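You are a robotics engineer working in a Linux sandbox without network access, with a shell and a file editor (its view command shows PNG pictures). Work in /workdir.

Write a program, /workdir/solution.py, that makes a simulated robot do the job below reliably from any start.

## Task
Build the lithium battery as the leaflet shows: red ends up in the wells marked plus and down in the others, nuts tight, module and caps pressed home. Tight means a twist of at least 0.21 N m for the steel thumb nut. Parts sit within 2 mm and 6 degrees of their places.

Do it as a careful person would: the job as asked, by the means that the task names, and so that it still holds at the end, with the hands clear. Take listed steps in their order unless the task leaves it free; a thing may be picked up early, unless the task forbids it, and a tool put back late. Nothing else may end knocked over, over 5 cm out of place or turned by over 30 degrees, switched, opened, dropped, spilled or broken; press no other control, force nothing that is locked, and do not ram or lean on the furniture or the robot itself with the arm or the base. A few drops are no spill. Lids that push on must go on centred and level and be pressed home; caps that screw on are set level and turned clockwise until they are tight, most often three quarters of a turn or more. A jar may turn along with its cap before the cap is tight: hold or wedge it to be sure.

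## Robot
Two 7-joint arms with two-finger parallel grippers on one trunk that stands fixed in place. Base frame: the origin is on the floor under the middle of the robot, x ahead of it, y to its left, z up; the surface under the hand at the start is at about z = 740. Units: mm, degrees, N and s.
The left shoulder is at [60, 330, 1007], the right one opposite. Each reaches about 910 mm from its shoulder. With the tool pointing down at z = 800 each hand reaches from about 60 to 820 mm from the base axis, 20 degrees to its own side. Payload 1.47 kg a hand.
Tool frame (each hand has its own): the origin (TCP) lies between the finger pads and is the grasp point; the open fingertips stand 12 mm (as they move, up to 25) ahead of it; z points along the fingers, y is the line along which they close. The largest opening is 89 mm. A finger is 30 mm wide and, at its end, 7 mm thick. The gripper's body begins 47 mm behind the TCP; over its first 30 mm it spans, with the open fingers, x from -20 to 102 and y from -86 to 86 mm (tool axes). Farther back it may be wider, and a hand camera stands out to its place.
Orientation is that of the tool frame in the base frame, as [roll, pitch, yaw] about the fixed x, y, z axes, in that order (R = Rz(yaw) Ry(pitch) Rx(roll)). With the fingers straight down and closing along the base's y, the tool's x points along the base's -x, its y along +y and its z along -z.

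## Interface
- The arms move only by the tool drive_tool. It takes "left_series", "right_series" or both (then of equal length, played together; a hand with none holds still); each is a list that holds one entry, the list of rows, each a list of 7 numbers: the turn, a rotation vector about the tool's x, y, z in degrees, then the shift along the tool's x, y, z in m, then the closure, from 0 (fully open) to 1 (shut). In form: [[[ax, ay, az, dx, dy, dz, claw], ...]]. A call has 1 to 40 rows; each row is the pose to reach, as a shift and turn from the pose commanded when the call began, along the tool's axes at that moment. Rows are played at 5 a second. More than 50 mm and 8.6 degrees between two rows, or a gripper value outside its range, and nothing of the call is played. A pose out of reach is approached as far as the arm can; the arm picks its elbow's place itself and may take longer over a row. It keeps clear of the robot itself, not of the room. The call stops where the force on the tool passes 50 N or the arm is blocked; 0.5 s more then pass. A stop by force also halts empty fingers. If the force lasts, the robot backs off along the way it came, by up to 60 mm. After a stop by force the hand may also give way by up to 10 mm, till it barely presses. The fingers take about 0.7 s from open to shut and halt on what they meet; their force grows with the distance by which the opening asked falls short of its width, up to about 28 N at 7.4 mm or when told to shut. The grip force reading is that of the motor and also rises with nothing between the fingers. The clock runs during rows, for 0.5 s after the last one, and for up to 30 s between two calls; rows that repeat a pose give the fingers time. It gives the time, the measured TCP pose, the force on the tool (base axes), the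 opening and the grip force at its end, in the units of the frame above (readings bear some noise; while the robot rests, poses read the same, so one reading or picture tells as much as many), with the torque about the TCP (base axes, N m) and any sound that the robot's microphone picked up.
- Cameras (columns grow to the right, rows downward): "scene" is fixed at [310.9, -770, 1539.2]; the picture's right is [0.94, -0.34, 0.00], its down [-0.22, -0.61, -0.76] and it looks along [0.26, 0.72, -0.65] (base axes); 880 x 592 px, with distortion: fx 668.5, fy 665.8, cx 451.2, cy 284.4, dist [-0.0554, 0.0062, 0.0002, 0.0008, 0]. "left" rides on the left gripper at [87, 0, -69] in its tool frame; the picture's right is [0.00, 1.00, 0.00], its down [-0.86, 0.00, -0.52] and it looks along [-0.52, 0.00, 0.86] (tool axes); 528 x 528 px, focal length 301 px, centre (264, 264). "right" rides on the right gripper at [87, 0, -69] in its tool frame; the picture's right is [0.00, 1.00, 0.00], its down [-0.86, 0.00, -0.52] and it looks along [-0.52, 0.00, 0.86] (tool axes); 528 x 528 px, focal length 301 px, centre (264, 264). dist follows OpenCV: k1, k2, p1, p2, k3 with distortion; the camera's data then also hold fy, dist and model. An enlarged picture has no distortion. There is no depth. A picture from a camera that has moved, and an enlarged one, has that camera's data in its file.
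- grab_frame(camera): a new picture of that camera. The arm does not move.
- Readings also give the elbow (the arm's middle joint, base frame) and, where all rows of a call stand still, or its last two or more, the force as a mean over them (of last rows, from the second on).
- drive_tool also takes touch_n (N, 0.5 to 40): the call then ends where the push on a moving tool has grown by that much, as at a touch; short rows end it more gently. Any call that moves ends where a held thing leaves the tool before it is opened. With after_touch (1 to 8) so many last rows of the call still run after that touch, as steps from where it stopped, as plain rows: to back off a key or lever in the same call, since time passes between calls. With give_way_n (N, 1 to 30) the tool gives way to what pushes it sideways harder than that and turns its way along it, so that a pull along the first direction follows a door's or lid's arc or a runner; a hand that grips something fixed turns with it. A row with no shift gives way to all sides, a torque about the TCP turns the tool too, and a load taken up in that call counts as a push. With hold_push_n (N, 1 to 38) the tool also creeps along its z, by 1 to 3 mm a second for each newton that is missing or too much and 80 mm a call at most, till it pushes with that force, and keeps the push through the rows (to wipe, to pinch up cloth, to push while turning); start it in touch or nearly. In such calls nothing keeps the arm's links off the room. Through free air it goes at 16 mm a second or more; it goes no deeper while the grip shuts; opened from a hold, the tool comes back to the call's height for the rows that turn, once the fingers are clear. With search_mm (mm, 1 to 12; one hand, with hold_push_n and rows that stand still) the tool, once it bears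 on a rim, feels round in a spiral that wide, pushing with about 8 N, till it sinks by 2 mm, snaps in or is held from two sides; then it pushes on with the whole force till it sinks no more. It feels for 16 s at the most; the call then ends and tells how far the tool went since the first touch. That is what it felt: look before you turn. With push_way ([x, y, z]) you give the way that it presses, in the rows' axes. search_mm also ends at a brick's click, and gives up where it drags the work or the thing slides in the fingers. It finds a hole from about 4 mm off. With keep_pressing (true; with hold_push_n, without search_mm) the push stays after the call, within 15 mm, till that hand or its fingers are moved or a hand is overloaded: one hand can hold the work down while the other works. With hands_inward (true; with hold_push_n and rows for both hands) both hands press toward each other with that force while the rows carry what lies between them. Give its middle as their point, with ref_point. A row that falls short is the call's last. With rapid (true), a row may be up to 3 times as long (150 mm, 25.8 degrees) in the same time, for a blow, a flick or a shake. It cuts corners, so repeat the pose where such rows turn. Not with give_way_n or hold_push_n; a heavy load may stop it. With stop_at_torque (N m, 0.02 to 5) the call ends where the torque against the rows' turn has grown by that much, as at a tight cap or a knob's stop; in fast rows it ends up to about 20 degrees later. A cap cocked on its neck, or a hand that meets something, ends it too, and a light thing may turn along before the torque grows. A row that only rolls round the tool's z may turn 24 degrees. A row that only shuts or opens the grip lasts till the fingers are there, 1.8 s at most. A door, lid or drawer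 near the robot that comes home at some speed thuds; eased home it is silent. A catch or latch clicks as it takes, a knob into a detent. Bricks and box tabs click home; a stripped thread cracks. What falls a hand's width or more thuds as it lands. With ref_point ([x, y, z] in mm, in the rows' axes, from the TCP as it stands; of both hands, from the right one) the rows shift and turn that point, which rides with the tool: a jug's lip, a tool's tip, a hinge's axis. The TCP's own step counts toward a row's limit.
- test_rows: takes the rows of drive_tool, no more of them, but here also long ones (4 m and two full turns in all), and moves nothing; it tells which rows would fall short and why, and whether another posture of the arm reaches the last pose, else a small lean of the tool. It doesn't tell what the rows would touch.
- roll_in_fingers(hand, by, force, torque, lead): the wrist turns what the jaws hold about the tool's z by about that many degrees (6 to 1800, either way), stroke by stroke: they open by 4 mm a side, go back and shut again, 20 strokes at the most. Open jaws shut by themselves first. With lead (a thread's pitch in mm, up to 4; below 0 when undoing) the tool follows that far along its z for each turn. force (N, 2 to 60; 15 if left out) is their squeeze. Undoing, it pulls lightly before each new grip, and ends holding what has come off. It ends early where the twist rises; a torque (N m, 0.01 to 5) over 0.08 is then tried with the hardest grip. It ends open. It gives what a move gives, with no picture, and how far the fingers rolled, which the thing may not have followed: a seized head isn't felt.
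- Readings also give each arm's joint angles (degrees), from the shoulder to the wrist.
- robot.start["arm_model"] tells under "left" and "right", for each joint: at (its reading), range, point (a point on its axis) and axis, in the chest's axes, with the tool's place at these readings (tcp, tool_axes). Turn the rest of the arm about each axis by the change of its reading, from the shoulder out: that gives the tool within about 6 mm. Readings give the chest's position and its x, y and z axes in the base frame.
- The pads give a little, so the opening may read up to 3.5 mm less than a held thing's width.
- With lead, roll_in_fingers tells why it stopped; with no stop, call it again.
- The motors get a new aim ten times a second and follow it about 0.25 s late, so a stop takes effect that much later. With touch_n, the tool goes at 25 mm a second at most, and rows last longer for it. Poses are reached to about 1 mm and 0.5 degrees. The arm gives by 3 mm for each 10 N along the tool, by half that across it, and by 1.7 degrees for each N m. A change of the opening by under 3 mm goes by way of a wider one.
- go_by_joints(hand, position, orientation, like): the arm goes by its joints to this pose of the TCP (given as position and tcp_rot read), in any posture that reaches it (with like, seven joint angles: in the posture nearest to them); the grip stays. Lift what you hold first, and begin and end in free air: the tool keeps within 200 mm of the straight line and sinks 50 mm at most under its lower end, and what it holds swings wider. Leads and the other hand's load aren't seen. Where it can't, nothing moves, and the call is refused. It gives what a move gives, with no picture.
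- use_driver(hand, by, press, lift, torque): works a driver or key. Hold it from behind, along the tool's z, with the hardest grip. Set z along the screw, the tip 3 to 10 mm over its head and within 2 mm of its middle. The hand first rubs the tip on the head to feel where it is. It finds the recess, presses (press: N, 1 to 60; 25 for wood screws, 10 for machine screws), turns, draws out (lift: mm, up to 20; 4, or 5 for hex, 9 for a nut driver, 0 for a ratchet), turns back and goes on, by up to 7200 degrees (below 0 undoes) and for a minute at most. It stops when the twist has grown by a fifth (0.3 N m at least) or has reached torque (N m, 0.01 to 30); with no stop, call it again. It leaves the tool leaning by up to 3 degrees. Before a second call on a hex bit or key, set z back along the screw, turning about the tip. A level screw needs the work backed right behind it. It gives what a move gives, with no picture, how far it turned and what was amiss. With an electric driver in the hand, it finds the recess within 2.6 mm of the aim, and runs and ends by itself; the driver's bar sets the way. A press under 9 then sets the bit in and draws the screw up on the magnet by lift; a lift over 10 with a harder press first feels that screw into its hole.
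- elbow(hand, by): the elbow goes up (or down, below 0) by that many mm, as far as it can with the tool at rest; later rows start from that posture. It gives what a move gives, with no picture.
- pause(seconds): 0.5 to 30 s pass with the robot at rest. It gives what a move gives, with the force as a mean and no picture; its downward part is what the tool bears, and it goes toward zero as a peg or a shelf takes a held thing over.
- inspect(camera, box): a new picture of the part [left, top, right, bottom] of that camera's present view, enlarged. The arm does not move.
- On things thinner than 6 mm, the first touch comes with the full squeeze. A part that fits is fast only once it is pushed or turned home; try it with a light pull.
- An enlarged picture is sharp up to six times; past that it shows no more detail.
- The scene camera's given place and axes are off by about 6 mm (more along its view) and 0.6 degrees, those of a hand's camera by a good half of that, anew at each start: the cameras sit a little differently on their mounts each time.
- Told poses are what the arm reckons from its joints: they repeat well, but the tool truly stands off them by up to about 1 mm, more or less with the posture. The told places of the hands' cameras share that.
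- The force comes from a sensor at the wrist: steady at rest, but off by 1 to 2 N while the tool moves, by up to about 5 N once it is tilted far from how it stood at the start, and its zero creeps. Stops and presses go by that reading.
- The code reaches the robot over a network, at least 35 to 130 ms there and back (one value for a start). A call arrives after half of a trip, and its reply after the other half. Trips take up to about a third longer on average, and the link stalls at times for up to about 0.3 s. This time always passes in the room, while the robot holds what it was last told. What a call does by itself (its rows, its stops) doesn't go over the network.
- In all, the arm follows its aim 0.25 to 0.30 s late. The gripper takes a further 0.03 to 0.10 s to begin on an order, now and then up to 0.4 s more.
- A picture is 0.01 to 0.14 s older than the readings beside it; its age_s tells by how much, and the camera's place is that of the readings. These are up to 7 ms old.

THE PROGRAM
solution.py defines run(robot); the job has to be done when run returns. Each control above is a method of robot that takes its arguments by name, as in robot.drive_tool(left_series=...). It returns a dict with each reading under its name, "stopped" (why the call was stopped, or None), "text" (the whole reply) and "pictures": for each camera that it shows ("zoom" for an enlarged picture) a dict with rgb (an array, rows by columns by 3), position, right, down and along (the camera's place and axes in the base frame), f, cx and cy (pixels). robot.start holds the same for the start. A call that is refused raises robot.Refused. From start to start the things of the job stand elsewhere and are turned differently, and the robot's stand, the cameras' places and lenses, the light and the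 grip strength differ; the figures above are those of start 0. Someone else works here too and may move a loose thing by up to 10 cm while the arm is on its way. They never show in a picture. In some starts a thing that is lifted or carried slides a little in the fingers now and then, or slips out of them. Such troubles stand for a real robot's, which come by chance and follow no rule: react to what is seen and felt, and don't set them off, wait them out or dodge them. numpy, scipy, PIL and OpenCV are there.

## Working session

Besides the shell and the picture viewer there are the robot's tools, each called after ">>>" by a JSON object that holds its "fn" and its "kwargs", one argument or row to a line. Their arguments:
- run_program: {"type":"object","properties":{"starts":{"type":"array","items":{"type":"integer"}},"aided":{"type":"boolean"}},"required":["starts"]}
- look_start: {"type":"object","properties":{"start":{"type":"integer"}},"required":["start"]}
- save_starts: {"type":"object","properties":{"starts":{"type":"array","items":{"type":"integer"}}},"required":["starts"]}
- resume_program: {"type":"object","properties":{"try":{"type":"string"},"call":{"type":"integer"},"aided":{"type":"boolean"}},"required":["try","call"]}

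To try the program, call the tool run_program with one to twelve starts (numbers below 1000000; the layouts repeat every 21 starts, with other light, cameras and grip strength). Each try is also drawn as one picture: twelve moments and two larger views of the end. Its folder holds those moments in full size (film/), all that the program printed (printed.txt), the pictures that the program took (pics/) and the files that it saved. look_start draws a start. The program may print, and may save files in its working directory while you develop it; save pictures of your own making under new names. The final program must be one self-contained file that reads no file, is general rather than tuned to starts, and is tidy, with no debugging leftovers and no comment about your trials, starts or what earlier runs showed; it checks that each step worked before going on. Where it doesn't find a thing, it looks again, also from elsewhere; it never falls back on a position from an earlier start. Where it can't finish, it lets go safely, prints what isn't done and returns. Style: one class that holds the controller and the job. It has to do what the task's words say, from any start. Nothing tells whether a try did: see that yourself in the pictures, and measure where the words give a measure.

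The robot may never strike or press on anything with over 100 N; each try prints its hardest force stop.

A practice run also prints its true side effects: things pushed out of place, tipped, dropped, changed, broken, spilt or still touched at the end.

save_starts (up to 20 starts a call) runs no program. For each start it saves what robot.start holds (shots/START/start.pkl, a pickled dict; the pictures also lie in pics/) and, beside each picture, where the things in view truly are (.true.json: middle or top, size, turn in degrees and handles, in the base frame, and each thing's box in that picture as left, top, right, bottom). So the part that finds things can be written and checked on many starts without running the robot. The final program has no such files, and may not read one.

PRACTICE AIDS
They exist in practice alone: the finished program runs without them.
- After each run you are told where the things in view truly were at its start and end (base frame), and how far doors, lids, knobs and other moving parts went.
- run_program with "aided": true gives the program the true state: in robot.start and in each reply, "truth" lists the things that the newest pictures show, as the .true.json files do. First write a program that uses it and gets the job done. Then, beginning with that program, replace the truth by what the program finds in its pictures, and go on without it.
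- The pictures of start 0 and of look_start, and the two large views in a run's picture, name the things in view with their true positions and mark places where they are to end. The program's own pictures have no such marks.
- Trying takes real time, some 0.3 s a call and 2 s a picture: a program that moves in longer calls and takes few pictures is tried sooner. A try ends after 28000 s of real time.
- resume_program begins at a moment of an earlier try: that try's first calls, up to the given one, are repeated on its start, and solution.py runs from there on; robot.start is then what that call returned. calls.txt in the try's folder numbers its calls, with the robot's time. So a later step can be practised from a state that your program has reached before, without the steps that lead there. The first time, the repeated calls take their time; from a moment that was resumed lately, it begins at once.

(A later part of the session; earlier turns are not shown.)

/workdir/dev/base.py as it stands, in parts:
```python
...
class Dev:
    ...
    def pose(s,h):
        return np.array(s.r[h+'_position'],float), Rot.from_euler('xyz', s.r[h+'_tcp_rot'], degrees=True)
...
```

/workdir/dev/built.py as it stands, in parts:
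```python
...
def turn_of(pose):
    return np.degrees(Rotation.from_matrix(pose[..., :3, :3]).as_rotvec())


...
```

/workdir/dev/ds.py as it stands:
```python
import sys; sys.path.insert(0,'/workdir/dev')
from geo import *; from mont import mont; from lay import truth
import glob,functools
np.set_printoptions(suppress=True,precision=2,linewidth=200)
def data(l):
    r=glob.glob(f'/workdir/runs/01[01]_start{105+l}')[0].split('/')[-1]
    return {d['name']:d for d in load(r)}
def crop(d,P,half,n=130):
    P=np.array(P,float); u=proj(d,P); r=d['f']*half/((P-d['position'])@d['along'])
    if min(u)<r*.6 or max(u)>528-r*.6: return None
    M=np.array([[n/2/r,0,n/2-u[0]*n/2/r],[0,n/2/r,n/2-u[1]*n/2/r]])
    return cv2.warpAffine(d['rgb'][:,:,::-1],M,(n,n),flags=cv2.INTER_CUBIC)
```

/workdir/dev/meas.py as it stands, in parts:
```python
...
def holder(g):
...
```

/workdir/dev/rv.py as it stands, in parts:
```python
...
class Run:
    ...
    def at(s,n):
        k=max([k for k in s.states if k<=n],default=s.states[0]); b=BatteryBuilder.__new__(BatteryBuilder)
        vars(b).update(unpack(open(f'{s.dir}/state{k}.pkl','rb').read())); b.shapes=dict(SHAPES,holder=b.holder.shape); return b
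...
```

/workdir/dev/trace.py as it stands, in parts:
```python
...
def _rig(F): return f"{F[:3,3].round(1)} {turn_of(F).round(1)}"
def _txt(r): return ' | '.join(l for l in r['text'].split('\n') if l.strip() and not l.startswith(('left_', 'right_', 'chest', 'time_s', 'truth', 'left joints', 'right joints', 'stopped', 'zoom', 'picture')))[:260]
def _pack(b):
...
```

View /workdir/view/a.png

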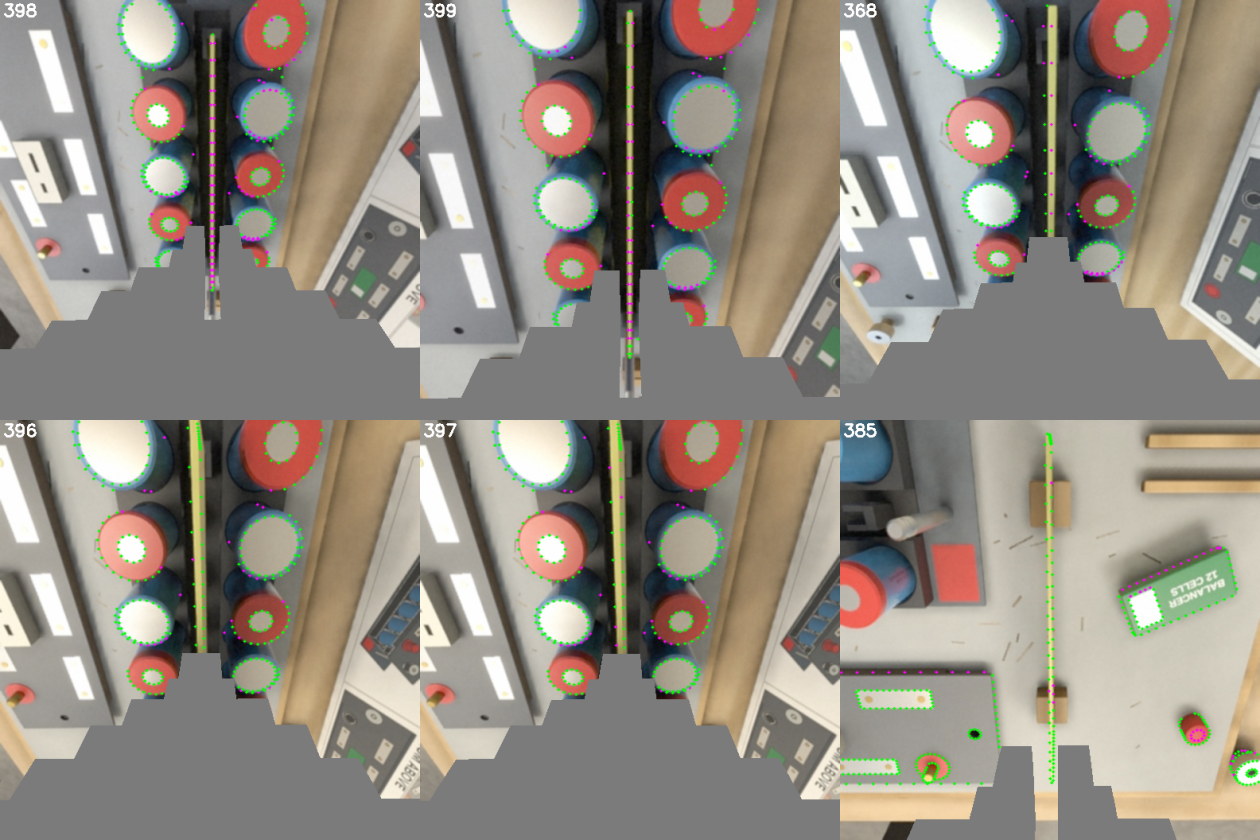

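```bash
cd /workdir && awk '/== bring divider/{f=1} f' runs/021_start10/trace.txt | head -24 | cut -c1-170; grep -h "^mounts" runs/021_start*/trace.txt | cut -c1-250
```

```text
== bring divider call 350 t439 done 24
PLAN divider right final=True cost1.5 [ 518. -289.  784.]->[585. -90. 799.] lean 0/0 w2 grip[ 0.  -0.  37.4] 0.1s
  #351 t442 l go_by [ 339.5  363.1 1170. ] g42.1 F[0.2 0.1 0.4] Mz0.03   
  #352 t443 r drive1 [ 340.2 -362.9 1170.3] g10.4 F[ 0.1 -0.1  0.4] Mz-0.02   
  #353 t445 r go_by [ 517.7 -288.9  955.4] g10.4 F[0.  0.  0.6] Mz-0.02   
    follow divider True q0.83 n108 d[-0.1 -0.1 -0. ] r[ 0.  -0.   0.1] at [ 518.2 -288.7  784. ] v[355, 356]
    follow nut True q0.96 n68 d[1.3 2.8 0. ] r[-0.  0. -0.] at [ 369.1 -289.4  762. ] v[355, 356]
  #357 t448 r drive3 [ 517.6 -289.1  852.2] g10.4 F[-0.2  0.1  0.8] Mz-0.02   
  #358 t450 r drive8 [ 517.8 -289.4  822. ] g10.4 F[ 0.1 -0.3  0.6] Mz-0.01 {'touch_n': 4}  
  #359 t451 r drive1 [ 517.7 -289.1  821.8] g2.1 F[0.  1.  0.5] Mz0.06   
  #360 t453 r drive4 [ 518.  -288.9  956. ] g2.1 F[ 0.2  0.1 -0.2] Mz-0.02   
  #361 t455 r go_by [585.2 -90.1 954.9] g2.1 F[ 0.1 -0.2  0.1] Mz-0.02   
    follow divider False q0.67 n78 d[0. 0. 0.] r[0. 0. 0.] at [585.2 -89.5 917.2] v[363, 364]
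    follow divider False q0.69 n76 d[0. 0. 0.] r[0. 0. 0.] at [585.2 -89.5 917.2] v[363, 364]
    follow holder True q0.84 n746 d[-1.3  1.6  0. ] r[-0.   0.  -0.1] at [584.  -88.5 751. ] v[363, 364]
  #365 t458 r drive2 [584.2 -88.3 880.1] g2.1 F[ 0.2  0.2 -0.3] Mz-0.02   
    follow divider False q0.63 n38 d[0. 0. 0.] r[0. 0. 0.] at [584.  -87.8 842.5] v[367, 368]
    follow divider False q0.72 n76 d[0. 0. 0.] r[0. 0. 0.] at [584.  -87.8 842.5] v[367, 368]
    follow holder True q0.86 n490 d[0.1 0.2 0. ] r[-0.   0.  -0.1] at [584.  -88.2 751. ] v[367, 368]
  #369 t461 r drive6 [584.  -87.5 859.3] g2.1 F[-1.8  0.  -0.3] Mz0.13 {'touch_n': 4}  
  #370 t463 r drive9 [583.9 -88.2 851.8] g2.1 F[-1.1 -0.8  0.4] Mz0.06   
  #371 t465 r drive5 [583.8 -88.5 830.5] g2.1 F[-3.8 -0.7  2.9] Mz0.14 {'touch_n': 7}  
  #372 t467 r drive1 [583.7 -88.5 830.4] g9.9 F[0.2 0.  0.4] Mz-0.02   
  #373 t468 r drive3 [583.9 -88.2 910.3] g9.9 F[0.3 0.1 0.5] Mz-0.02   
mounts [-5.1 -1.  -2.8] [ 0.3 -0.2  0. ] [ 1.4 -2.3  3. ] [ 0.2 -0.   0.5] holder [584.5 -36.9 751. ] [-0.   0.   0.3] bias {'left': array([-0.54,  1.08,  0.  ]), 'right': array([0.54, 0.29, 0.  ])} [array([ 86.53,  -0.02, -68.73]), array([ 86.72,  -
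mounts [ 1.2 -4.3  5.1] [-0.2  0.4 -0.3] [-0.8  2.5 -2.9] [-0.2 -0.2  0.1] holder [584.3 -39.7 751. ] [-0.  0.  0.] bias {'left': array([-0.81, -0.96,  0.  ]), 'right': array([-0.4 ,  0.43,  0.  ])} [array([ 86.49,  -0.09, -68.95]), array([ 86.83,   
mounts [1.4 1.  8. ] [ 0.1  0.2 -0.2] [-0.1 -1.9  0.3] [0.3 0.3 0.1] holder [585.1 -90.4 751. ] [-0.  0.  0.] bias {'left': array([-0.05, -1.09,  0.  ]), 'right': array([-0.73,  0.03,  0.  ])} [array([ 86.45,   0.11, -69.04]), array([ 86.76,  -0.07, 
mounts [-1.3 -0.1  1.6] [-0.4  0.4  0.1] [0.4 0.1 4.6] [ 0.1 -0.   0. ] holder [584.7 -37.5 751. ] [-0.1  0.   0.3] bias {'left': array([-0.62,  1.34,  0.  ]), 'right': array([0.71, 0.22, 0.  ])} [array([ 86.67,   0.13, -68.93]), array([ 86.69,   0.1
mounts [-1.3  1.5  4. ] [-0.2 -0.  -0.2] [-1.5  1.8  0.4] [-0.   0.2  0.1] holder [685.2   8.5 751. ] [-0.1 -0.   0. ] bias {'left': array([ 0.08, -1.1 ,  0.  ]), 'right': array([-0.61, -0.04,  0.  ])} [array([ 86.56,   0.05, -68.81]), array([ 86.77,
mounts [-1.3 -6.  -3.4] [-0.3  0.2 -0.3] [ 1.2  1.1 -3.3] [ 0.1  0.  -0.4] holder [484.1 -38.2 751. ] [-0.   0.   0.1] bias {'left': array([-1.1 ,  0.37,  0.  ]), 'right': array([0.37, 0.33, 0.  ])} [array([ 86.45,   0.03, -68.87]), array([ 86.66,  -
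mounts [-0.3 -1.2 -3.9] [ 0.1 -0.1 -0.2] [-3.4  0.2  4.5] [-0.4 -0.  -0.3] holder [634.5 -37.9 751. ] [-0.1 -0.   0.4] bias {'left': array([-1.22,  0.33,  0.  ]), 'right': array([0.25, 0.52, 0.  ])} [array([ 86.5 ,  -0.01, -68.81]), array([ 86.69,  -
mounts [-1.2  0.4 -3.2] [ 0.1  0.1 -0.1] [-0.3  0.5  5.2] [ 0.3  0.2 -0.4] holder [535.3 -88.4 751. ] [-0.1  0.   0. ] bias {'left': array([0.07, 0.86, 0.  ]), 'right': array([ 0.39, -0.14,  0.  ])} [array([ 86.72,   0.11, -68.95]), array([ 86.78,  -
mounts [ 3.9  3.5 -1.2] [0.1 0.4 0.1] [0.9 3.3 5.6] [ 0.2 -0.1  0.1] holder [633.7 -39.9 751. ] [-0.   0.  -0.1] bias {'left': array([-1.09, -0.6 ,  0.  ]), 'right': array([-0.34,  0.53,  0.  ])} [array([ 86.63,  -0.1 , -68.91]), array([ 86.79,   0.0
mounts [-4.1 -0.2  1.8] [-0.2 -0.  -0.1] [ -2.6  -1.8 -10.5] [-0.2 -0.1 -0.1] holder [585.7 -39.4 751. ] [-0.1  0.   0.2] bias {'left': array([ 1.05, -0.63,  0.  ]), 'right': array([-0.37, -0.42,  0.  ])} [array([ 86.54,  -0.16, -68.85]), array([ 85.
mounts [-0.4 -0.4 -3.9] [-0.5  0.7 -0.1] [ 0.8  2.  -5.2] [-0.1 -0.1  0.2] holder [533.3 -88.  750.9] [-0.   0.   0.1] bias {'left': array([-1.45,  0.4 ,  0.  ]), 'right': array([0.31, 0.63, 0.  ])} [array([ 86.68,  -0.  , -68.73]), array([ 86.64,  -
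mounts [-0.6  2.9 -5.1] [ 0.1 -0.4  0.2] [3.9 0.3 2.3] [ 0.1 -0.   0.2] holder [585.7 -38.9 751. ] [-0.   0.   0.1] bias {'left': array([ 0.94, -0.49,  0.  ]), 'right': array([-0.41, -0.52,  0.  ])} [array([ 86.5 ,   0.04, -69.09]), array([ 86.64,  -
```

```bash
cd /workdir && for s in 16 2; do echo "--- $s"; awk '/== bring lid/{f=1} /== bring nut/{f=0} f' runs/021_start$s/trace.txt | grep -vE "go_by|search|survey" | head -32 | cut -c1-170; done
```

```text
--- 16
== bring lid call 361 t561 done 25
PLAN lid right final=True cost0.6 [326. -40. 751.]->[486. -40. 822.] lean 0/0 w60 grip[ 0.   0.  35.8] 0.2s
  #362 t564 r drive1 [485.1 -39.8 910.1] g69.6 F[-0.2  0.8 -0.3] Mz0.00   
    follow lid True q0.94 n852 d[-0.1  0.4  0. ] r[0. 0. 0.] at [325.9 -39.1 750.8] v[365, 366]
  #367 t571 r drive3 [326.  -38.9 806.4] g69.6 F[ 0.   0.9 -0.5] Mz0.00   
  #368 t573 r drive6 [325.6 -38.9 786.6] g69.6 F[-0.2  0.7 -0.2] Mz0.00 {'touch_n': 4}  
  #369 t574 r drive1 [326.5 -38.1 788.5] g0.0 F[-0.4  0.9  4.8] Mz0.00   
!! RECOVER the fingers did not close on the lid
== recover call 369 t574 done 25
  #370 t576 r drive1 [326.7 -38.2 789.4] g12.0 F[0.5 0.3 1.9] Mz-0.01   
  #371 t579 r drive4 [326.  -38.8 909.3] g12.0 F[-0.3  0.5 -0.8] Mz0.00   
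    follow lid False q0.10 n2372 d[0. 0. 0.] r[0. 0. 0.] at [325.9 -39.1 750.8] v[374, 375, 376]
    follow holder True q0.75 n2919 d[-0.9  0.3 -0.1] r[0.  0.  0.2] at [485.3 -39.3 750.9] v[374, 375, 376]
PLAN lid left final=True cost0.6 [366.   5. 751.]->[485. -39. 822.] lean 0/0 w60 grip[ 0.   0.  35.8] 0.2s
  #401 t638 l drive1 [ 427.1  155.3 1176.9] g70.0 F[-0.4  0.6 -0.6] Mz0.01   
    follow lid True q0.93 n852 d[-0.6  0.4 -0. ] r[-0.   0.  -0.3] at [365.1   5.5 750.8] v[404, 405]
  #406 t645 l drive3 [365.    5.  806.8] g70.0 F[-0.6  0.3 -0.2] Mz0.00   
  #407 t647 l drive6 [365.3   5.2 786.7] g70.0 F[-0.4  0.6 -0.4] Mz0.01 {'touch_n': 4}  
  #408 t649 l drive1 [365.1   5.5 786.6] g60.0 F[-0.8  0.5 -0.3] Mz-0.10   
  #409 t651 l drive4 [364.8   5.7 920.5] g60.0 F[-0.6  0.6 -2.8] Mz0.01   
    follow lid True q0.91 n424 d[-0.1 -0.2 -0.1] r[ 0.1  0.1 -0.1] at [485.4 -39.6 884.9] v[412, 413]
    follow holder True q0.87 n270 d[-1.2  0.8  0. ] r[ 0.  0. -0.] at [484.1 -38.4 751. ] v[412, 413]
  #414 t656 l drive1 [484.8 -38.8 885.2] g60.0 F[-0.3  0.5 -2.4] Mz0.01   
    follow lid True q0.95 n424 d[ 0.4  0.2 -0.1] r[ 0. -0. -0.] at [484.8 -38.8 848.7] v[416, 417]
    follow holder True q0.74 n118 d[-0.5  0.9 -0. ] r[-0.   0.  -0.3] at [483.6 -37.5 751. ] v[416, 417]
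  #418 t660 l drive7 [484.3 -38.  857.5] g60.0 F[ 1.7 -0.8 -2.9] Mz0.07 {'touch_n': 4}  
  #419 t662 l drive1 [483.1 -37.9 856. ] g69.6 F[-0.5  0.7 -0.4] Mz0.00   
  #420 t664 l drive2 [483.2 -37.5 903.3] g69.6 F[-0.4  0.7 -0.7] Mz0.01   
    follow holder True q0.95 n82 d[-0.2 -0.6 -0. ] r[0.  0.  0.1] at [483.4 -38.1 751. ] v[422, 423]
    follow lid True q0.93 n720 d[ 1.3 -0.1 -0.6] r[ 0.1 -0.1  0. ] at [484.7 -38.2 821.4] v[422, 423]
--- 2
== bring lid call 446 t718 done 25
PLAN lid right final=True cost0.3 [374. -90. 751.]->[535. -90. 822.] lean 0/0 w60 grip[ 0.   0.  35.8] 0.2s
  #447 t721 r drive1 [535.5 -89.5 909.3] g69.8 F[ 0.  -0.4 -0.4] Mz0.00   head pan, tilt: [-6.9, 57.5]
  #449 t725 r pause [374.6 -89.6 920.6] g69.8 F[-0.1 -0.3 -0.2] Mz0.00 {'seconds': 0.5}  head pan, tilt: [-6.9, 57.5]
    follow lid True q0.94 n852 d[ 0.   0.1 -0. ] r[-0. -0.  0.] at [374.5 -89.5 750.6] v[450, 451]
  #452 t728 r drive3 [374.3 -89.5 806.7] g69.8 F[-0.2 -0.7  0.2] Mz0.00   head pan, tilt: [-6.9, 57.5]
  #453 t730 r drive6 [374.1 -89.7 796.3] g69.8 F[-0.4  0.2  0.1] Mz-0.01 {'touch_n': 4} STOP head pan, tilt: [-6.9, 57.5]
!! RECOVER the fingers met something on their way to the lid
== recover call 453 t730 done 25
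  #454 t732 r drive3 [373.4 -89.2 903.3] g69.8 F[ 0.1 -0.3 -0.6] Mz0.01   head pan, tilt: [-6.9, 57.5]
  #456 t736 r pause [ 509.7 -261.3 1172.3] g69.8 F[-0.4 -0.3 -0.1] Mz-0.01 {'seconds': 0.5}  head pan, tilt: [-6.9, 57.5]
  #463 t744 r pause [ 512.  -364.8 1172.3] g69.8 F[-0.3  0.3 -0.6] Mz-0.01 {'seconds': 0.5}  head pan, tilt: [-6.9, 57.5]
  #471 t753 l pause [ 529.9  171.4 1173.2] g42.5 F[0.1 0.4 0.2] Mz-0.01 {'seconds': 0.5}  head pan, tilt: [-6.9, 57.5]
  #478 t759 l pause [ 485.7   77.6 1172.5] g42.5 F[0.1 0.5 0. ] Mz-0.01 {'seconds': 0.5}  head pan, tilt: [-6.9, 57.5]
    follow lid False q0.13 n2398 d[0. 0. 0.] r[0. 0. 0.] at [374.5 -89.5 750.6] v[457, 458, 459]
    follow holder True q0.75 n2735 d[ 0.3  0.7 -0. ] r[-0.   0.1 -0.4] at [535.4 -88.9 751. ] v[457, 458, 459]
PLAN lid left final=True cost0.6 [362. -27. 751.]->[536. -89. 822.] lean 0/0 w60 grip[ 0.   0.  35.8] 0.2s
  #484 t793 l drive1 [ 485.7   77.5 1172.5] g70.6 F[ 0.2  0.6 -0.1] Mz0.00   head pan, tilt: [-6.9, 57.5]
  #486 t798 l pause [362.1 -27.4 920.9] g70.6 F[0.  0.5 0.2] Mz0.00 {'seconds': 0.5}  head pan, tilt: [-6.9, 57.5]
    follow lid True q0.92 n852 d[-0.5  0.2 -0. ] r[-0.  -0.   0.2] at [361.5 -26.7 750.9] v[487, 488]
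  #489 t800 l drive3 [361.2 -26.9 806.4] g70.6 F[0.2 0.2 0.3] Mz0.00   head pan, tilt: [-6.9, 57.5]
  #490 t802 l drive6 [361.6 -26.6 786.4] g70.6 F[-0.3 -0.1 -0.1] Mz0.00 {'touch_n': 4}  head pan, tilt: [-6.9, 57.5]
  #491 t804 l drive1 [361.5 -26.4 786.5] g60.1 F[-0.3  0.2  0. ] Mz0.04   head pan, tilt: [-6.9, 57.5]
  #492 t806 l drive4 [361.2 -26.3 920.4] g60.1 F[-0.3  0.4 -2.7] Mz0.00   head pan, tilt: [-6.9, 57.5]
  #494 t809 l pause [535.8 -88.7 920.6] g60.1 F[ 0.   0.4 -2.5] Mz0.00 {'seconds': 0.5}  head pan, tilt: [-6.9, 57.5]
    follow lid True q0.90 n396 d[-0.9 -0.1 -0.3] r[-0.1  0.1 -0.2] at [535.  -88.8 884.7] v[495, 496]
    follow holder True q0.86 n226 d[-1.   0.8 -0. ] r[-0.   0.   0.1] at [534.4 -88.1 751. ] v[495, 496]
  #497 t812 l drive1 [535.6 -88.1 885.6] g60.1 F[ 0.2  0.3 -2.2] Mz0.00   head pan, tilt: [-6.9, 57.5]
  #498 t813 l pause [535.6 -88.1 885.5] g60.1 F[ 0.3  0.2 -2.5] Mz0.00 {'seconds': 0.5}  head pan, tilt: [-6.9, 57.5]
    follow lid True q0.93 n396 d[-0.   0.1  0. ] r[-0. -0. -0.] at [534.8 -88.1 849.6] v[499, 500]
    follow holder True q0.80 n102 d[-0.4 -0.4 -0. ] r[0.  0.  0.3] at [534.  -88.5 751. ] v[499, 500]
  #501 t816 l drive7 [535.6 -88.9 872.9] g60.1 F[ 0.  -0.2 -2.5] Mz0.00 {'touch_n': 4} STOP head pan, tilt: [-6.9, 57.5]
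```

```bash
cd /workdir && sed -i "s/'zoom', 'picture')/'zoom', 'picture', 'head pan')/" dev/trace.py; grep -B8 -m1 "was refused" runs/021_start2/trace.txt | cut -c1-200; echo; awk '/slipped/{f=1} f' runs/021_start19/trace.txt | grep -v "search\|pause" | grep -B14 -A3 -m1 "was refused" | cut -c1-200; echo;  grep -B12 -m1 "no free way" runs/021_start0/trace.txt | cut -c1-200; for s in 0 1 2 4 5 6 9 10 12 13 16 19; do echo -n "$s:$(grep -c 'head pan' runs/021_start$s/trace.txt) "; done
```

```text
PLAN nut right final=False cost21.8 [ 647. -479.  751.]->[ 587. -478.  753.] lean 60/30 w27.2 grip[-7.5 -0.  19.8] 36.7s
  #702 t1338 r go_by [ 647.2 -492.5  912. ] g37.4 F[-0.9 -0.1  0.1] Mz-0.10   head pan, tilt: [-6.9, 57.5]
  #703 t1340 r pause [ 647.3 -492.5  912.2] g37.4 F[-1.  -0.2  0. ] Mz-0.11 {'seconds': 0.5}  head pan, tilt: [-6.9, 57.5]
    follow nut True q0.94 n142 d[ 0.9  0.1 -0. ] r[ 0.  0. -0.] at [ 647.7 -478.6  751. ] v[704, 705]
  #706 t1342 r drive3 [ 647.8 -492.4  798.1] g37.4 F[-0.9 -0.1  0.2] Mz-0.10   head pan, tilt: [-6.9, 57.5]
  #707 t1345 r drive8 [ 647.3 -491.9  767.4] g37.4 F[-0.6 -0.1 -0.2] Mz-0.06 {'touch_n': 4}  head pan, tilt: [-6.9, 57.5]
  #708 t1346 r drive1 [ 647.4 -492.1  767.6] g28.1 F[-0.4 -0.4 -0.1] Mz-0.08   head pan, tilt: [-6.9, 57.5]
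  #709 t1348 r drive4 [ 647.  -492.   912.8] g28.1 F[-0.9 -0.4 -0.5] Mz-0.11   head pan, tilt: [-6.9, 57.5]
  #710 go_by_joints TROUBLE go_by_joints was refused: it found no way there; nothing moved :: head pan, tilt: [-6.9, 57.5]

survey {'cell': -1}
PLAN cell left final=False cost16.6 [788. 241. 756.]->[699. 412. 756.] lean 30/0 w70 grip[-0.  -0.  12.4] 9.8s
  #405 t552 r go_by [ 340.  -362.9 1170.1] g42.0 F[0.  0.  0.4] Mz0.02   
  #406 t554 l go_by [791.  243.6 907.5] g12.0 F[ 0.3  0.1 -0.3] Mz-0.01   
  #409 t559 l go_by [790.8 239.1 908.1] g12.0 F[-0.2  0.2 -0.1] Mz-0.01   
PLAN cell left final=False cost15.9 [788. 241. 756.]->[699. 412. 756.] lean 30/0 w70 grip[-0.  -0.  12.4] 10.2s
  #412 t572 l drive1 [790.8 238.9 908. ] g82.0 F[-0.4  0.2 -0.2] Mz0.00   
  #413 t575 l go_by [786.8 246.8 912.5] g82.0 F[-0.8  0.6  0.3] Mz0.05   
    follow red cap True q1.00 n25 d[ 2.2 -3.4  0. ] r[0. 0. 0.] at [ 735.2 -491.9  749.9] v[415, 416]
    follow cell True q0.94 n136 d[-0.4 -0.2  0. ] r[ 0.  -0.  -0.2] at [787.1 240.7 756.2] v[415, 416]
  #417 t578 l drive3 [786.1 246.7 802.4] g82.0 F[-0.7  0.4  0.3] Mz0.04   
  #418 t580 l drive9 [786.1 247.  767.2] g82.0 F[-1.   0.6  0.1] Mz0.06 {'touch_n': 4}  
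  #419 t582 l drive1 [786.2 247.1 767.4] g70.3 F[-0.8  0.6  0.2] Mz0.05   
  #420 t584 l drive4 [786.3 247.2 912.3] g70.3 F[-0.8  0.6 -1.2] Mz0.05   
  #421 go_by_joints TROUBLE go_by_joints was refused: it found no way there; nothing moved :: 
!! RECOVER go_by_joints was refused: it found no way there; nothing moved
== recover call 421 t584 done 19
  #422 t585 l go_by [786.7 247.2 913. ] g70.3 F[-0.8  0.5 -1.2] Mz0.05   

  #307 t529 l drive3 [ 441.4 -332.4  795. ] g70.3 F[-1.2  1.9 -1.7] Mz0.06   
  #308 t532 l drive5 [ 441.5 -332.8  777.9] g70.3 F[-1.7  2.1  0.4] Mz0.10 {'touch_n': 4}  
  #309 t533 l drive1 [ 441.1 -332.2  776.4] g81.8 F[-1.1  1.9 -0.4] Mz0.07   
  #310 t535 l drive4 [ 441.1 -331.9  905.3] g81.8 F[-1.1  2.2 -0.4] Mz0.06   
PLAN cell left final=True cost10.0 [ 442. -339.  766.]->[552. -58. 795.] lean 60/30 w32 grip[ 0.2 -0.  29. ] 1.1s
  #311 t539 l go_by [ 339.4  363.  1170.2] g81.8 F[0.4 0.3 0.6] Mz0.00   
  #312 t541 r go_by [ 472.1 -309.   910.8] g42.2 F[-0.4  0.8  0.1] Mz0.02   
  #315 t546 r go_by [ 471.  -369.5  911.5] g42.2 F[-0.2  0.9  0.1] Mz0.03   
    search cell v[314, 317] 0.1s: [ 442.6 -343.3  767.1] [-127.2    0.2  127.2] q0.69 n184
PLAN cell left final=True cost10.7 [ 443. -343.  767.]->[552. -58. 795.] lean 60/30 w32 grip[ 0.2 -0.  29. ] 1.1s
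  #318 t552 r go_by [ 340.  -363.1 1170.3] g42.2 F[-0.2  0.8 -0.1] Mz0.03   
  #319 t553 l drive1 [ 339.7  363.7 1170. ] g41.9 F[0.3 0.5 0.9] Mz0.00   
!! RECOVER no free way leads to [ 417. -343.  915.]
0:0 1:0 2:610 4:0 5:0 6:0 9:0 10:0 12:0 13:0 16:0 19:0 
```

```bash
cd /workdir && for s in 19 2 6; do echo "--- $s"; grep -v "pause\|search" runs/021_start$s/trace.txt | sed 's/head pan.*//' | grep -B11 "TROUBLE.*slipped" | cut -c1-230; done
```

```text
--- 19
== bring cell call 184 t258 done 9
PLAN cell right final=True cost4.8 [419. 277. 786.]->[668. -98. 795.] lean 7/7 w32 grip[-2.3 -0.  25.2] 3.2s
  #185 t264 l go_by [ 339.4  363.2 1169.9] g42.0 F[-0.1  0.2 -0.2] Mz0.00   
  #186 t266 r go_by [418.6 276.7 945. ] g42.0 F[-0.3 -0.3  0.3] Mz0.01   
    follow cell True q0.89 n78 d[ 3.4  0.9 -0. ] r[ 0. -0. -0.] at [499.7 379.8 775. ] v[188, 189]
    follow cell True q0.92 n78 d[ 3.1  0.  -0. ] r[-0. -0. -0.] at [598.5 224.3 785.8] v[188, 189]
    follow cell True q0.96 n49 d[3. 0. 0.] r[ 0. -0. -0.] at [466.2 161.  785.8] v[188, 189]
    follow cell True q0.57 n148 d[ 2.3  1.2 -0. ] r[-0.  0. -0.] at [421.6 278.4 786. ] v[188, 189]
  #190 t270 r drive2 [421.  277.8 856.4] g42.0 F[-0.6 -0.3  0.3] Mz0.00   
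  #191 t272 r drive11 [421.5 277.9 812. ] g42.0 F[-0.4  0.   0.3] Mz0.01 {'touch_n': 4}  
  #192 t274 r drive1 [421.9 277.7 812.2] g31.9 F[-0.1 -1.   2. ] Mz0.01   
  #193 drive_tool TROUBLE the cell slipped out of the fingers :: 
--
    follow cell True q0.62 n162 d[1.1 0.3 0. ] r[-0.  -0.9  0. ] at [603.3 -18.3 795. ] v[359, 360]
== bring cell call 360 t477 done 19
PLAN cell left final=False cost14.8 [796. 250. 756.]->[698. 412. 756.] lean 15/15 w32 grip[ 7.4 -0.  19.3] 8.0s
  #361 t489 l go_by [798.8 252.6 908.3] g42.0 F[ 0.   0.2 -0.1] Mz-0.01   
  #364 t493 l go_by [798.4 247.5 907.5] g42.0 F[-0.4  0.4  0. ] Mz-0.01   
PLAN cell left final=False cost14.8 [795. 248. 756.]->[698. 412. 756.] lean 15/15 w32 grip[ 7.4 -0.  19.3] 8.4s
  #367 t505 l go_by [783.6 247.7 918.4] g42.0 F[ 0.   0.  -0.4] Mz-0.01   
    follow cell True q0.82 n158 d[-0.1  0.2 -0. ] r[ 0. -0. -0.] at [795.3 248.3 756.2] v[369, 370]
  #371 t507 l drive3 [783.6 247.8 810.2] g42.0 F[-0.2  0.  -0.1] Mz-0.01   
  #372 t510 l drive9 [783.6 247.8 773.5] g42.0 F[ 0.   0.  -0.1] Mz0.00 {'touch_n': 4}  
  #373 t511 l drive1 [783.5 247.8 773.1] g31.6 F[-0.2  0.  -0.1] Mz0.00   
  #374 drive_tool TROUBLE the cell slipped out of the fingers :: 
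--- 2
  #149 t223 l drive3 [ 568.1 -109.5  908.4] g42.1 F[ 0.1 -0.2  0.1] Mz0.00   
    follow holder True q0.86 n567 d[ 0.2 -0.3 -0.1] r[-0.  0.  0.] at [535.6 -88.1 750.9] v[151, 152]
    follow cell True q0.65 n148 d[-0.5 -0.4  0. ] r[0.2 0.8 0. ] at [ 568.1 -108.5  794.9] v[151, 152]
== bring cell call 152 t224 done 9
PLAN cell left final=True cost3.7 [301. 245. 786.]->[ 569. -148.  795.] lean 7/8 w32 grip[-2.9 -0.  33.2] 3.6s
  #153 t232 l go_by [300.6 246.  953.7] g42.1 F[0.4 0.2 0.1] Mz0.00   
    follow cell True q0.71 n156 d[-1.2  1.7 -0. ] r[0. 0. 0.] at [299.4 246.3 786. ] v[155, 156]
  #157 t236 l drive3 [298.7 247.4 856.2] g42.1 F[-0.1  0.4  0.1] Mz0.00   
  #158 t239 l drive9 [299.4 247.5 819.5] g42.1 F[-0.1  0.1  0.2] Mz0.01 {'touch_n': 4}  
  #159 t240 l drive1 [299.2 247.6 819.5] g31.7 F[-0.3  0.7  0.5] Mz0.01   
  #160 t242 l drive4 [298.5 247.8 953.6] g31.7 F[-0.2  0.6 -1.2] Mz-0.01   
  #161 go_by_joints TROUBLE the cell slipped out of the fingers :: 
--
PLAN nut right final=True cost3.4 [ 613. -467.  751.]->[534.  48. 846.] lean 0/0 w27.2 grip[ 0.  -0.  29.8] 0.9s
  #508 t828 l go_by [ 339.4  362.9 1169.7] g69.5 F[-0.3  0.3  0.1] Mz0.00   
  #509 t831 r go_by [ 649.8 -445.4  895.3] g69.8 F[-0.4 -0.1 -0.3] Mz0.00   
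  #512 t836 r go_by [ 634.3 -504.3  895.3] g69.8 F[-0.7 -0.3 -0.5] Mz0.01   
PLAN nut right final=True cost2.7 [ 612. -466.  751.]->[534.  48. 846.] lean 0/0 w27.2 grip[ 0.  -0.  29.8] 0.9s
  #515 t842 r drive1 [ 634.4 -504.3  895.4] g36.7 F[-0.2 -0.5 -0.3] Mz0.01   
  #516 t844 r go_by [ 611.8 -466.3  925.8] g36.7 F[-0.1 -0.6 -0.3] Mz0.02   
    follow nut True q0.92 n106 d[0. 0. 0.] r[ 0.  0. -0.] at [ 612.  -466.4  751. ] v[518, 519]
  #520 t849 r drive3 [ 612.  -466.4  795.9] g36.7 F[-0.1 -0.5 -0.6] Mz0.00   
  #521 t850 r drive5 [ 612.3 -466.2  780.9] g36.7 F[-0.6 -0.6  0.2] Mz0.01 {'touch_n': 4}  
  #522 t852 r drive1 [ 612.3 -466.2  781.2] g28.1 F[-0.4 -0.6  0.4] Mz0.01   
  #523 drive_tool TROUBLE the nut slipped out of the fingers :: 
--- 6
  #302 t464 l drive1 [ 496.5 -116.9  829.6] g42.0 F[0.  0.4 0.5] Mz-0.02   
  #303 t466 l drive3 [ 496.2 -116.2  909.1] g42.0 F[0.1 0.4 0.1] Mz-0.02   
    follow holder True q0.94 n438 d[ 0.2  0.1 -0. ] r[ 0.  0. -0.] at [534.2 -88.2 751. ] v[305, 306]
    follow cell True q0.76 n138 d[ 0.9 -0.8 -0. ] r[-0.8 -0.4  0. ] at [ 502.1 -108.9  794.9] v[305, 306]
== bring cell call 306 t467 done 21
PLAN cell left final=True cost4.1 [363. 112. 786.]->[ 501. -148.  795.] lean 0/0 w32 grip[-10.   -0.   33.5] 1.0s
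  #307 t472 l go_by [372.8 110.  953.2] g42.0 F[-0.1  0.   0. ] Mz-0.02   
    follow cell True q0.86 n156 d[ 0.5  0.7 -0. ] r[-0.  0. -0.] at [363.3 112.8 785.8] v[309, 310]
  #311 t475 l drive3 [373.7 110.9 854.6] g42.3 F[0.  0.5 0.3] Mz-0.03   
  #312 t478 l drive9 [373.3 111.2 819.2] g42.0 F[0.  0.4 0.1] Mz-0.02 {'touch_n': 4}  
  #313 t479 l drive1 [373.2 111.1 819.6] g31.5 F[-0.1  0.5  0.7] Mz-0.02   
  #314 drive_tool TROUBLE the cell slipped out of the fingers :: 
```

```bash
cd /workdir && sed -n '191,196p' runs/021_start19/calls.txt | cut -c1-300; grep -A4 "#193 " runs/021_start19/trace.txt | cut -c1-200;  grep -A4 "#374 " runs/021_start19/trace.txt | cut -c1-200; grep -A4 "#314 " runs/021_start6/trace.txt | cut -c1-200; grep -A4 "#161 " runs/021_start2/trace.txt | cut -c1-200; grep -A4 "#523 " runs/021_start2/trace.txt | cut -c1-200; grep -h "search cell\|survey" runs/021_start19/trace.txt | head -12 | cut -c1-250;  grep -h "search cell" runs/021_start6/trace.txt | tail -3 | cut -c1-250; grep -h "search cell" runs/021_start2/trace.txt | sed -n 2,3p | cut -c1-250; cat runs/021_start19/printed.txt | head -5; ls runs/021_start19/film
```

```text
191 272.4 s drive_tool
192 274.4 s drive_tool
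193 276.4 s drive_tool
194 277.5 s drive_tool
195 279.4 s go_by_joints
196 280.5 s pause
  #193 drive_tool TROUBLE the cell slipped out of the fingers :: 
!! RECOVER the cell slipped out of the fingers
== recover call 193 t276 done 9
  #194 t278 r drive1 [421.9 277.3 945.8] g12.0 F[-0.2 -0.2  0.3] Mz0.00   heard: thud, thud
  #195 t279 r go_by [ 602.5 -210.6 1172.8] g12.0 F[-0.1 -0.6  0.7] Mz0.01   
  #374 drive_tool TROUBLE the cell slipped out of the fingers :: 
!! RECOVER the cell slipped out of the fingers
== recover call 374 t512 done 19
  #375 t514 l drive1 [783.7 247.2 918.5] g12.0 F[-0.1  0.1 -0.3] Mz0.00   
  #376 t515 l go_by [ 637.1  170.5 1175. ] g12.0 F[-0.4  0.1 -0.3] Mz-0.02   
  #314 drive_tool TROUBLE the cell slipped out of the fingers :: 
!! RECOVER the cell slipped out of the fingers
== recover call 314 t481 done 21
  #315 t482 l drive1 [373.8 111.8 953.6] g11.9 F[-0.3  0.3  0.1] Mz-0.02   
  #316 t485 l go_by [ 574.2   94.1 1162.8] g11.9 F[-0.1  0.5  0. ] Mz-0.04   
  #161 go_by_joints TROUBLE the cell slipped out of the fingers :: head pan, tilt: [-6.9, 57.5] | heard: thud
!! RECOVER the cell slipped out of the fingers
== recover call 161 t245 done 9
  #162 t248 l drive1 [565.3 -96.4 988.5] g11.9 F[0.  0.3 0.2] Mz0.00   head pan, tilt: [-6.9, 57.5]
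  #163 t250 l go_by [ 575.3   93.  1162.4] g11.9 F[-0.2  0.2 -1. ] Mz0.00   head pan, tilt: [-6.9, 57.5]
  #523 drive_tool TROUBLE the nut slipped out of the fingers :: head pan, tilt: [-6.9, 57.5]
!! RECOVER the nut slipped out of the fingers
== recover call 523 t854 done 26
  #524 t855 r drive1 [ 611.9 -466.3  926.2] g11.9 F[-0.2 -0.4 -0.5] Mz0.00   head pan, tilt: [-6.9, 57.5]
  #525 t857 r go_by [ 627.8 -308.7 1145.3] g11.9 F[-0.6 -0.7 -0.8] Mz0.01   head pan, tilt: [-6.9, 57.5]
    search cell v[34, 35, 36] 10.3s: [752.5 -43.1 775. ] [ 0.  -0.   3.6] q0.90 n505; [760.5  36.2 775. ] [-0.  -0.  10.7] q0.90 n447; [496.7 378.8 775. ] [0.  0.  7.1] q0.91 n319; [662.  224.9 785.8] [ -11.2 -179.6    0. ] q0.86 n306; [596.1 162.3 7
survey {}
survey {}
    search cell v[197, 198, 199] 3.9s: 
survey {'cell': -1}
    search cell v[363, 366] 0.1s: [795.5 248.  756.2] [-0.8 90.   0.8] q0.85 n158
    search cell v[378, 379, 380] 4.8s: [788.  241.3 756.1] [-7.1 89.8  7.1] q0.80 n320
survey {'cell': -1}
    search cell v[408, 411] 0.1s: [787.5 240.8 756.2] [-7.3 89.8  7.3] q0.87 n149
    search cell v[431, 432, 433] 4.0s: 
survey {'cell': -1}
    search cell v[461, 464] 0.1s: [787.3 243.  756.2] [-7.5 89.8  7.5] q0.87 n161
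    search cell v[318, 319, 320] 4.0s: [363.4 112.5 785.8] [  16.8 -179.2   -0. ] q0.79 n371
    search cell v[377, 380] 0.1s: [674.1 111.6 756.2] [ 1. 90. -1.] q0.78 n147
    search cell v[399, 402] 0.1s: [493.  361.9 756.1] [ 69.2  69.3 -69.2] q0.93 n171
    search cell v[165, 166, 167] 5.7s: [473.   87.8 770.6] [-32.8  74.2  39.5] q0.80 n507; [529.7 113.2 767.2] [-76.   64.7  76. ] q0.79 n544
    search cell v[329, 332] 0.1s: [473.1  87.7 772.5] [-33.   75.1  39.9] q0.77 n147
Trouble: the nut is not where it was
Trouble: the cell slipped out of the fingers
Trouble: the cell slipped out of the fingers
Trouble: go_by_joints was refused: it found no way there; nothing moved
Trouble: go_by_joints was refused: it found no way there; nothing moved
00_0s.png
01_24s.png
02_52s.png
03_113s.png
04_142s.png
05_181s.png
06_242s.png
07_308s.png
08_387s.png
09_552s.png
10_689s.png
11_855s.png
```

View /workdir/runs/021_start19/film.png

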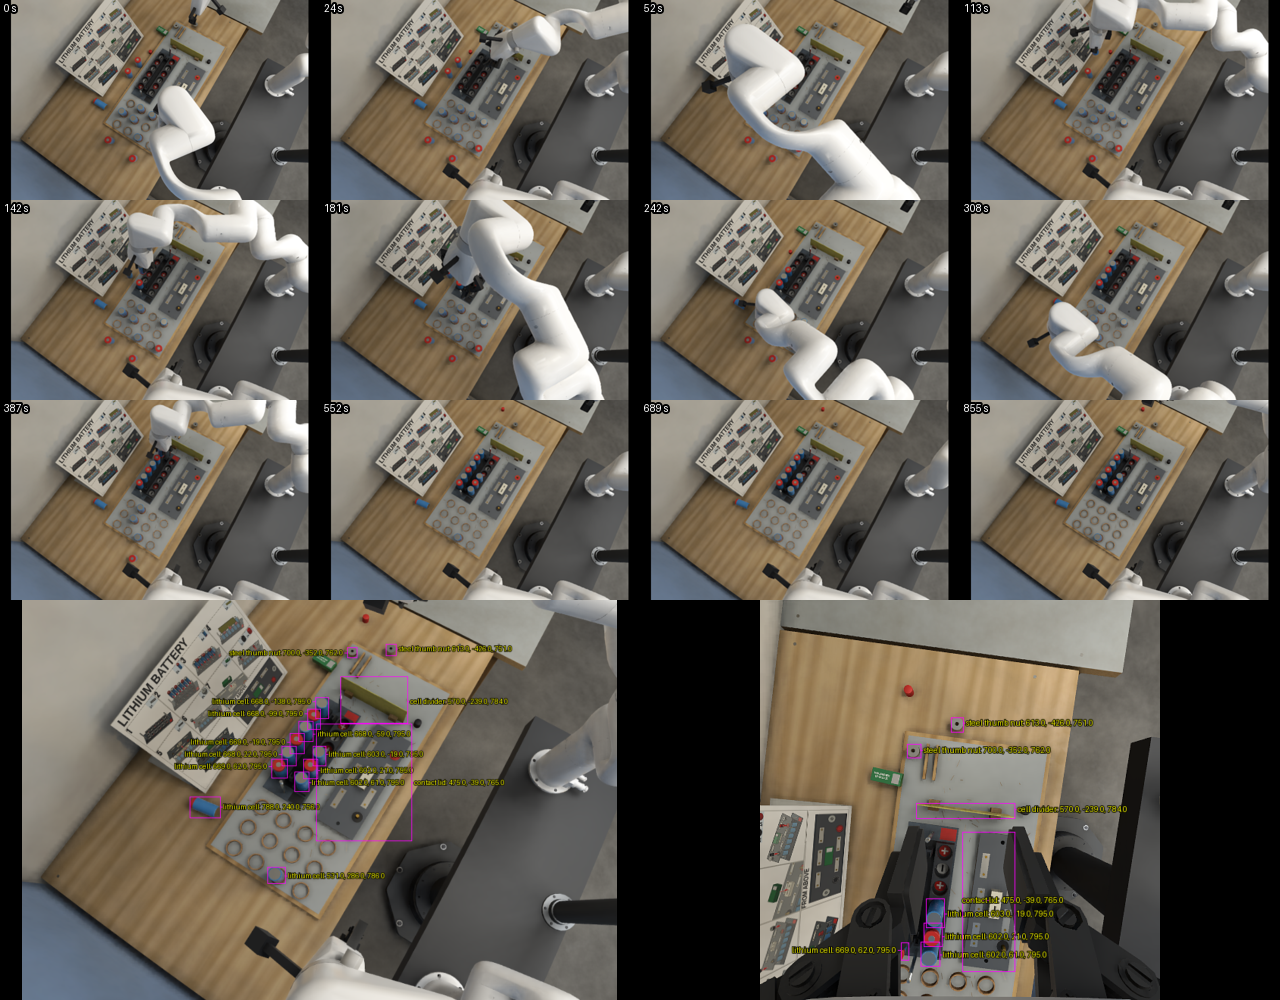

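```bash
cd /workdir && cat dev/t12.py | head -40; cat dev/t13.py | head -30; cat dev/off.py | head -40
```

```text
from t10 import *
def why(l,kind,i=0,full=True,goal=None):
    b=ready(l); H=b.of_kind('holder')[0]; t=b.of_kind(kind)[i]
    if full:
        for x,y,up in WELLS: H.shape=joined(H.shape,SHAPES['cell'],shifted([x,y,44.]))
        b.things=[u for u in b.things if u.kind!='cell']
        if kind!='divider': H.shape=joined(H.shape,SHAPES['lid'],shifted(71*Z)); b.things=[u for u in b.things if u.kind not in('lid','divider')]
    rel=b.relief_without(t); pose=t.pose if goal is None else H.pose@goal
    print(l,kind,pose[:3,3],'z',pose[:3,2],'y',pose[:3,1],'holder',H.pose[:2,3],'leaflet',b.of_kind('leaflet')[0].pose[:2,3])
    for hand in HANDS:
        arm=b.arms[hand]; T=np.concatenate([(b.twins(kind,pose)[:,None]@w.grips).reshape(-1,4,4) for w in PINCHES[kind][:1]]); P=PINCHES[kind][0].points
        T=T[(T[:,2,2]<-.35)&(abs(T[:,2,1])<.55)]; s=f'  {hand} {len(T)}'
        for n,f in (('ik',lambda T:np.isfinite(postures(arm,T))[:,0]),('ikup',lambda T:np.isfinite(postures(arm,raised(T,b.lift(kind,pose))))[:,0]),('tips',lambda T:clearance(rel,T,P.tips,2)>1.5),('fing',lambda T:clearance(rel,T,P.fingers,2)>1.5),('links',lambda T:clearance(rel,T,P.front,5)>3),('body',lambda T:clearance(rel,T,P.back,10)>5),('room',lambda T:b.room(hand,postures(arm,T),rel)>0)):
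            if len(T): T=T[f(T)]; s+=f' {n} {len(T)}'+(f'({angle_between(T[:,:3,2],-Z).min():.0f})' if len(T) else '')
        print(s)
from t10 import *
def top(b,scale=.5):
    r=relief_of(b.things)[0]; T=b.of_kind('tray')[0].pose; x0,y0=(T[:2,3]-GRID_ORIGIN).astype(int)
    im=cv2.applyColorMap(np.clip((r[x0-220:x0+400,y0-520:y0+520]-740)*2.2,0,255).astype('B'),cv2.COLORMAP_TURBO)[::-1,::-1]
    return cv2.resize(im,None,fx=scale,fy=scale,interpolation=cv2.INTER_AREA)
if __name__=='__main__':
    ims=[]
    for l in range(21):
        im=top(ready(l),.37); cv2.putText(im,str(l),(5,20),0,.7,(255,255,255),2); ims.append(im)
    cv2.imwrite('view/a.png',mont(ims,4))
"""offline harness"""
import sys; sys.path.insert(0,'/workdir/dev')
from ds import *
import time
src=''.join(open(f).read() for f in sorted(glob.glob('/workdir/src/*.py')))
open('/workdir/dev/built.py','w').write(src)
from built import *
def toolof(d):
    p,r=d['tcp'][d['hand']]; F=np.eye(4); F[:3,:3]=Rotation.from_euler('xyz',r,degrees=True).as_matrix(); F[:3,3]=p; return F
def bare():
    b=BatteryBuilder.__new__(BatteryBuilder); b.mount={h:np.eye(4) for h in HANDS}; b.things=[]; return b
def mk(b,d,gap=88.8):
    v=b.make_view(d,d['hand'],toolof(d),gap); v.name=d['name']; return v
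def thing(kind,pose): return Record(kind=kind,shape=SHAPES[kind],pose=pose)
def show(b,v,things,gamma=.7):
    im=(255*(np.clip(np.nan_to_num(np.exp(v.image)-10,nan=90),0,255)/255)**gamma).astype('B')[:,:,::-1].copy()
    for t in things:
        m=b.unhidden(t,v,b.things)
        if not m.any(): continue
        P,O,off,st,px=b.match_edges(t,v,.8,m)
        uv=b.pixels(v,placed(inverse(b.camera(v)),P)); ok=st*(abs(off)<.45+1.2*px)>.5
        for u,o in zip(uv,ok): cv2.circle(im,tuple((u*16).astype(int).tolist()),20,(0,255,0) if o else (255,0,255),-1,cv2.LINE_AA,4)
    return im
def desc(t): return f"{t.kind} {t.pose[:3,3]} {turn_of(t.pose)} q{t.quality:.2f} n{t.seen}"
def rigid(F): return np.r_[F[:3,3],turn_of(F)]
```

```bash
cd /workdir && cat > dev/u1.py <<'E'
from rv import *
for name,n,kind in (('021_4',1024,'module'),('021_12',894,'black cap')):
    r=Run(name); b=r.at(n); print(name,'holder',b.holder.pose[:3,3].round(),'walls',b.walls)
    for t in b.things: print('  ',t.kind,t.pose[:3,3].round(1),turn_of(t.pose).round(),round(t.quality,2))
E
python3 dev/u1.py; grep -h "PLAN\|search" runs/021_start4/trace.txt | tail -8 | cut -c1-200
```

```text
021_4 holder [634. -40. 751.] walls [993.69 538.11]
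   holder [633.7 -39.7 750.9] [-0. -0.  0.] 0.95
   tray [ 559.  -101.7  739.9] [-0.  0.  0.] 0.63
   leaflet [825.7 -50.3 741. ] [ 0. 30. -0.] 0.78
   module [ 650.3 -418.6  760. ] [   2.    3. -172.] 0.95
   red cap [ 454.6 -300.7  761. ] [-0.  0.  7.] 0.99
   black cap [ 668.4 -273.   761. ] [  0.   0. -13.] 1.0
021_12 holder [586. -39. 751.] walls [942.74 538.22]
   holder [585.5 -38.6 750.8] [ 0. -0.  0.] 0.92
   tray [511.3 -38.3 740.1] [-0.  0.  0.] 0.94
   leaflet [758.1  49.7 741.1] [ 1. 30. -2.] 0.71
   red cap [ 377.1 -304.4  760.5] [ 10. 180.   0.] 0.74
   black cap [ 614.3 -410.3  749.7] [-120.   14.  120.] 0.74
  #470 t689 l drive6 [634.   98.2 874.3] g27.9 F[-0.3 -0.8  0.3] Mz0.00 {'hold_push_n': 5, 'search_mm': 3} STOP the left tool went since the first touch: [-0.1, 0.0, -0.1]
PLAN nut right final=False cost8.2 [758. -46. 751.]->[ 579. -252.  762.] lean 15/15 w27.2 grip[-8.3 -0.  23.4] 1.0s
    search nut v[521, 524] 0.9s: [759.2 -44.5 751. ] [ -0.    0.  -10.5] q0.92 n106
PLAN nut right final=False cost7.5 [759. -45. 751.]->[ 579. -252.  762.] lean 15/15 w27.2 grip[-8.3 -0.  23.4] 1.0s
PLAN nut right final=True cost0.1 [ 579. -252.  762.]->[ 634. -177.  846.] lean 0/0 w27.2 grip[ 0.  -0.  20.8] 0.7s
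    search nut v[542, 545] 0.7s: [ 579.1 -251.4  762. ] [0.  0.  5.2] q0.94 n111
PLAN nut right final=True cost0.2 [ 579. -251.  762.]->[ 634. -177.  846.] lean 0/0 w27.2 grip[ 0.  -0.  20.8] 0.7s
  #563 t869 r drive6 [ 634.7 -176.2  873.6] g27.2 F[-1.9  2.5  4.1] Mz0.00 {'hold_push_n': 5, 'search_mm': 3}  the right tool went since the first touch: [0.2, -0.7, -0.5]
```

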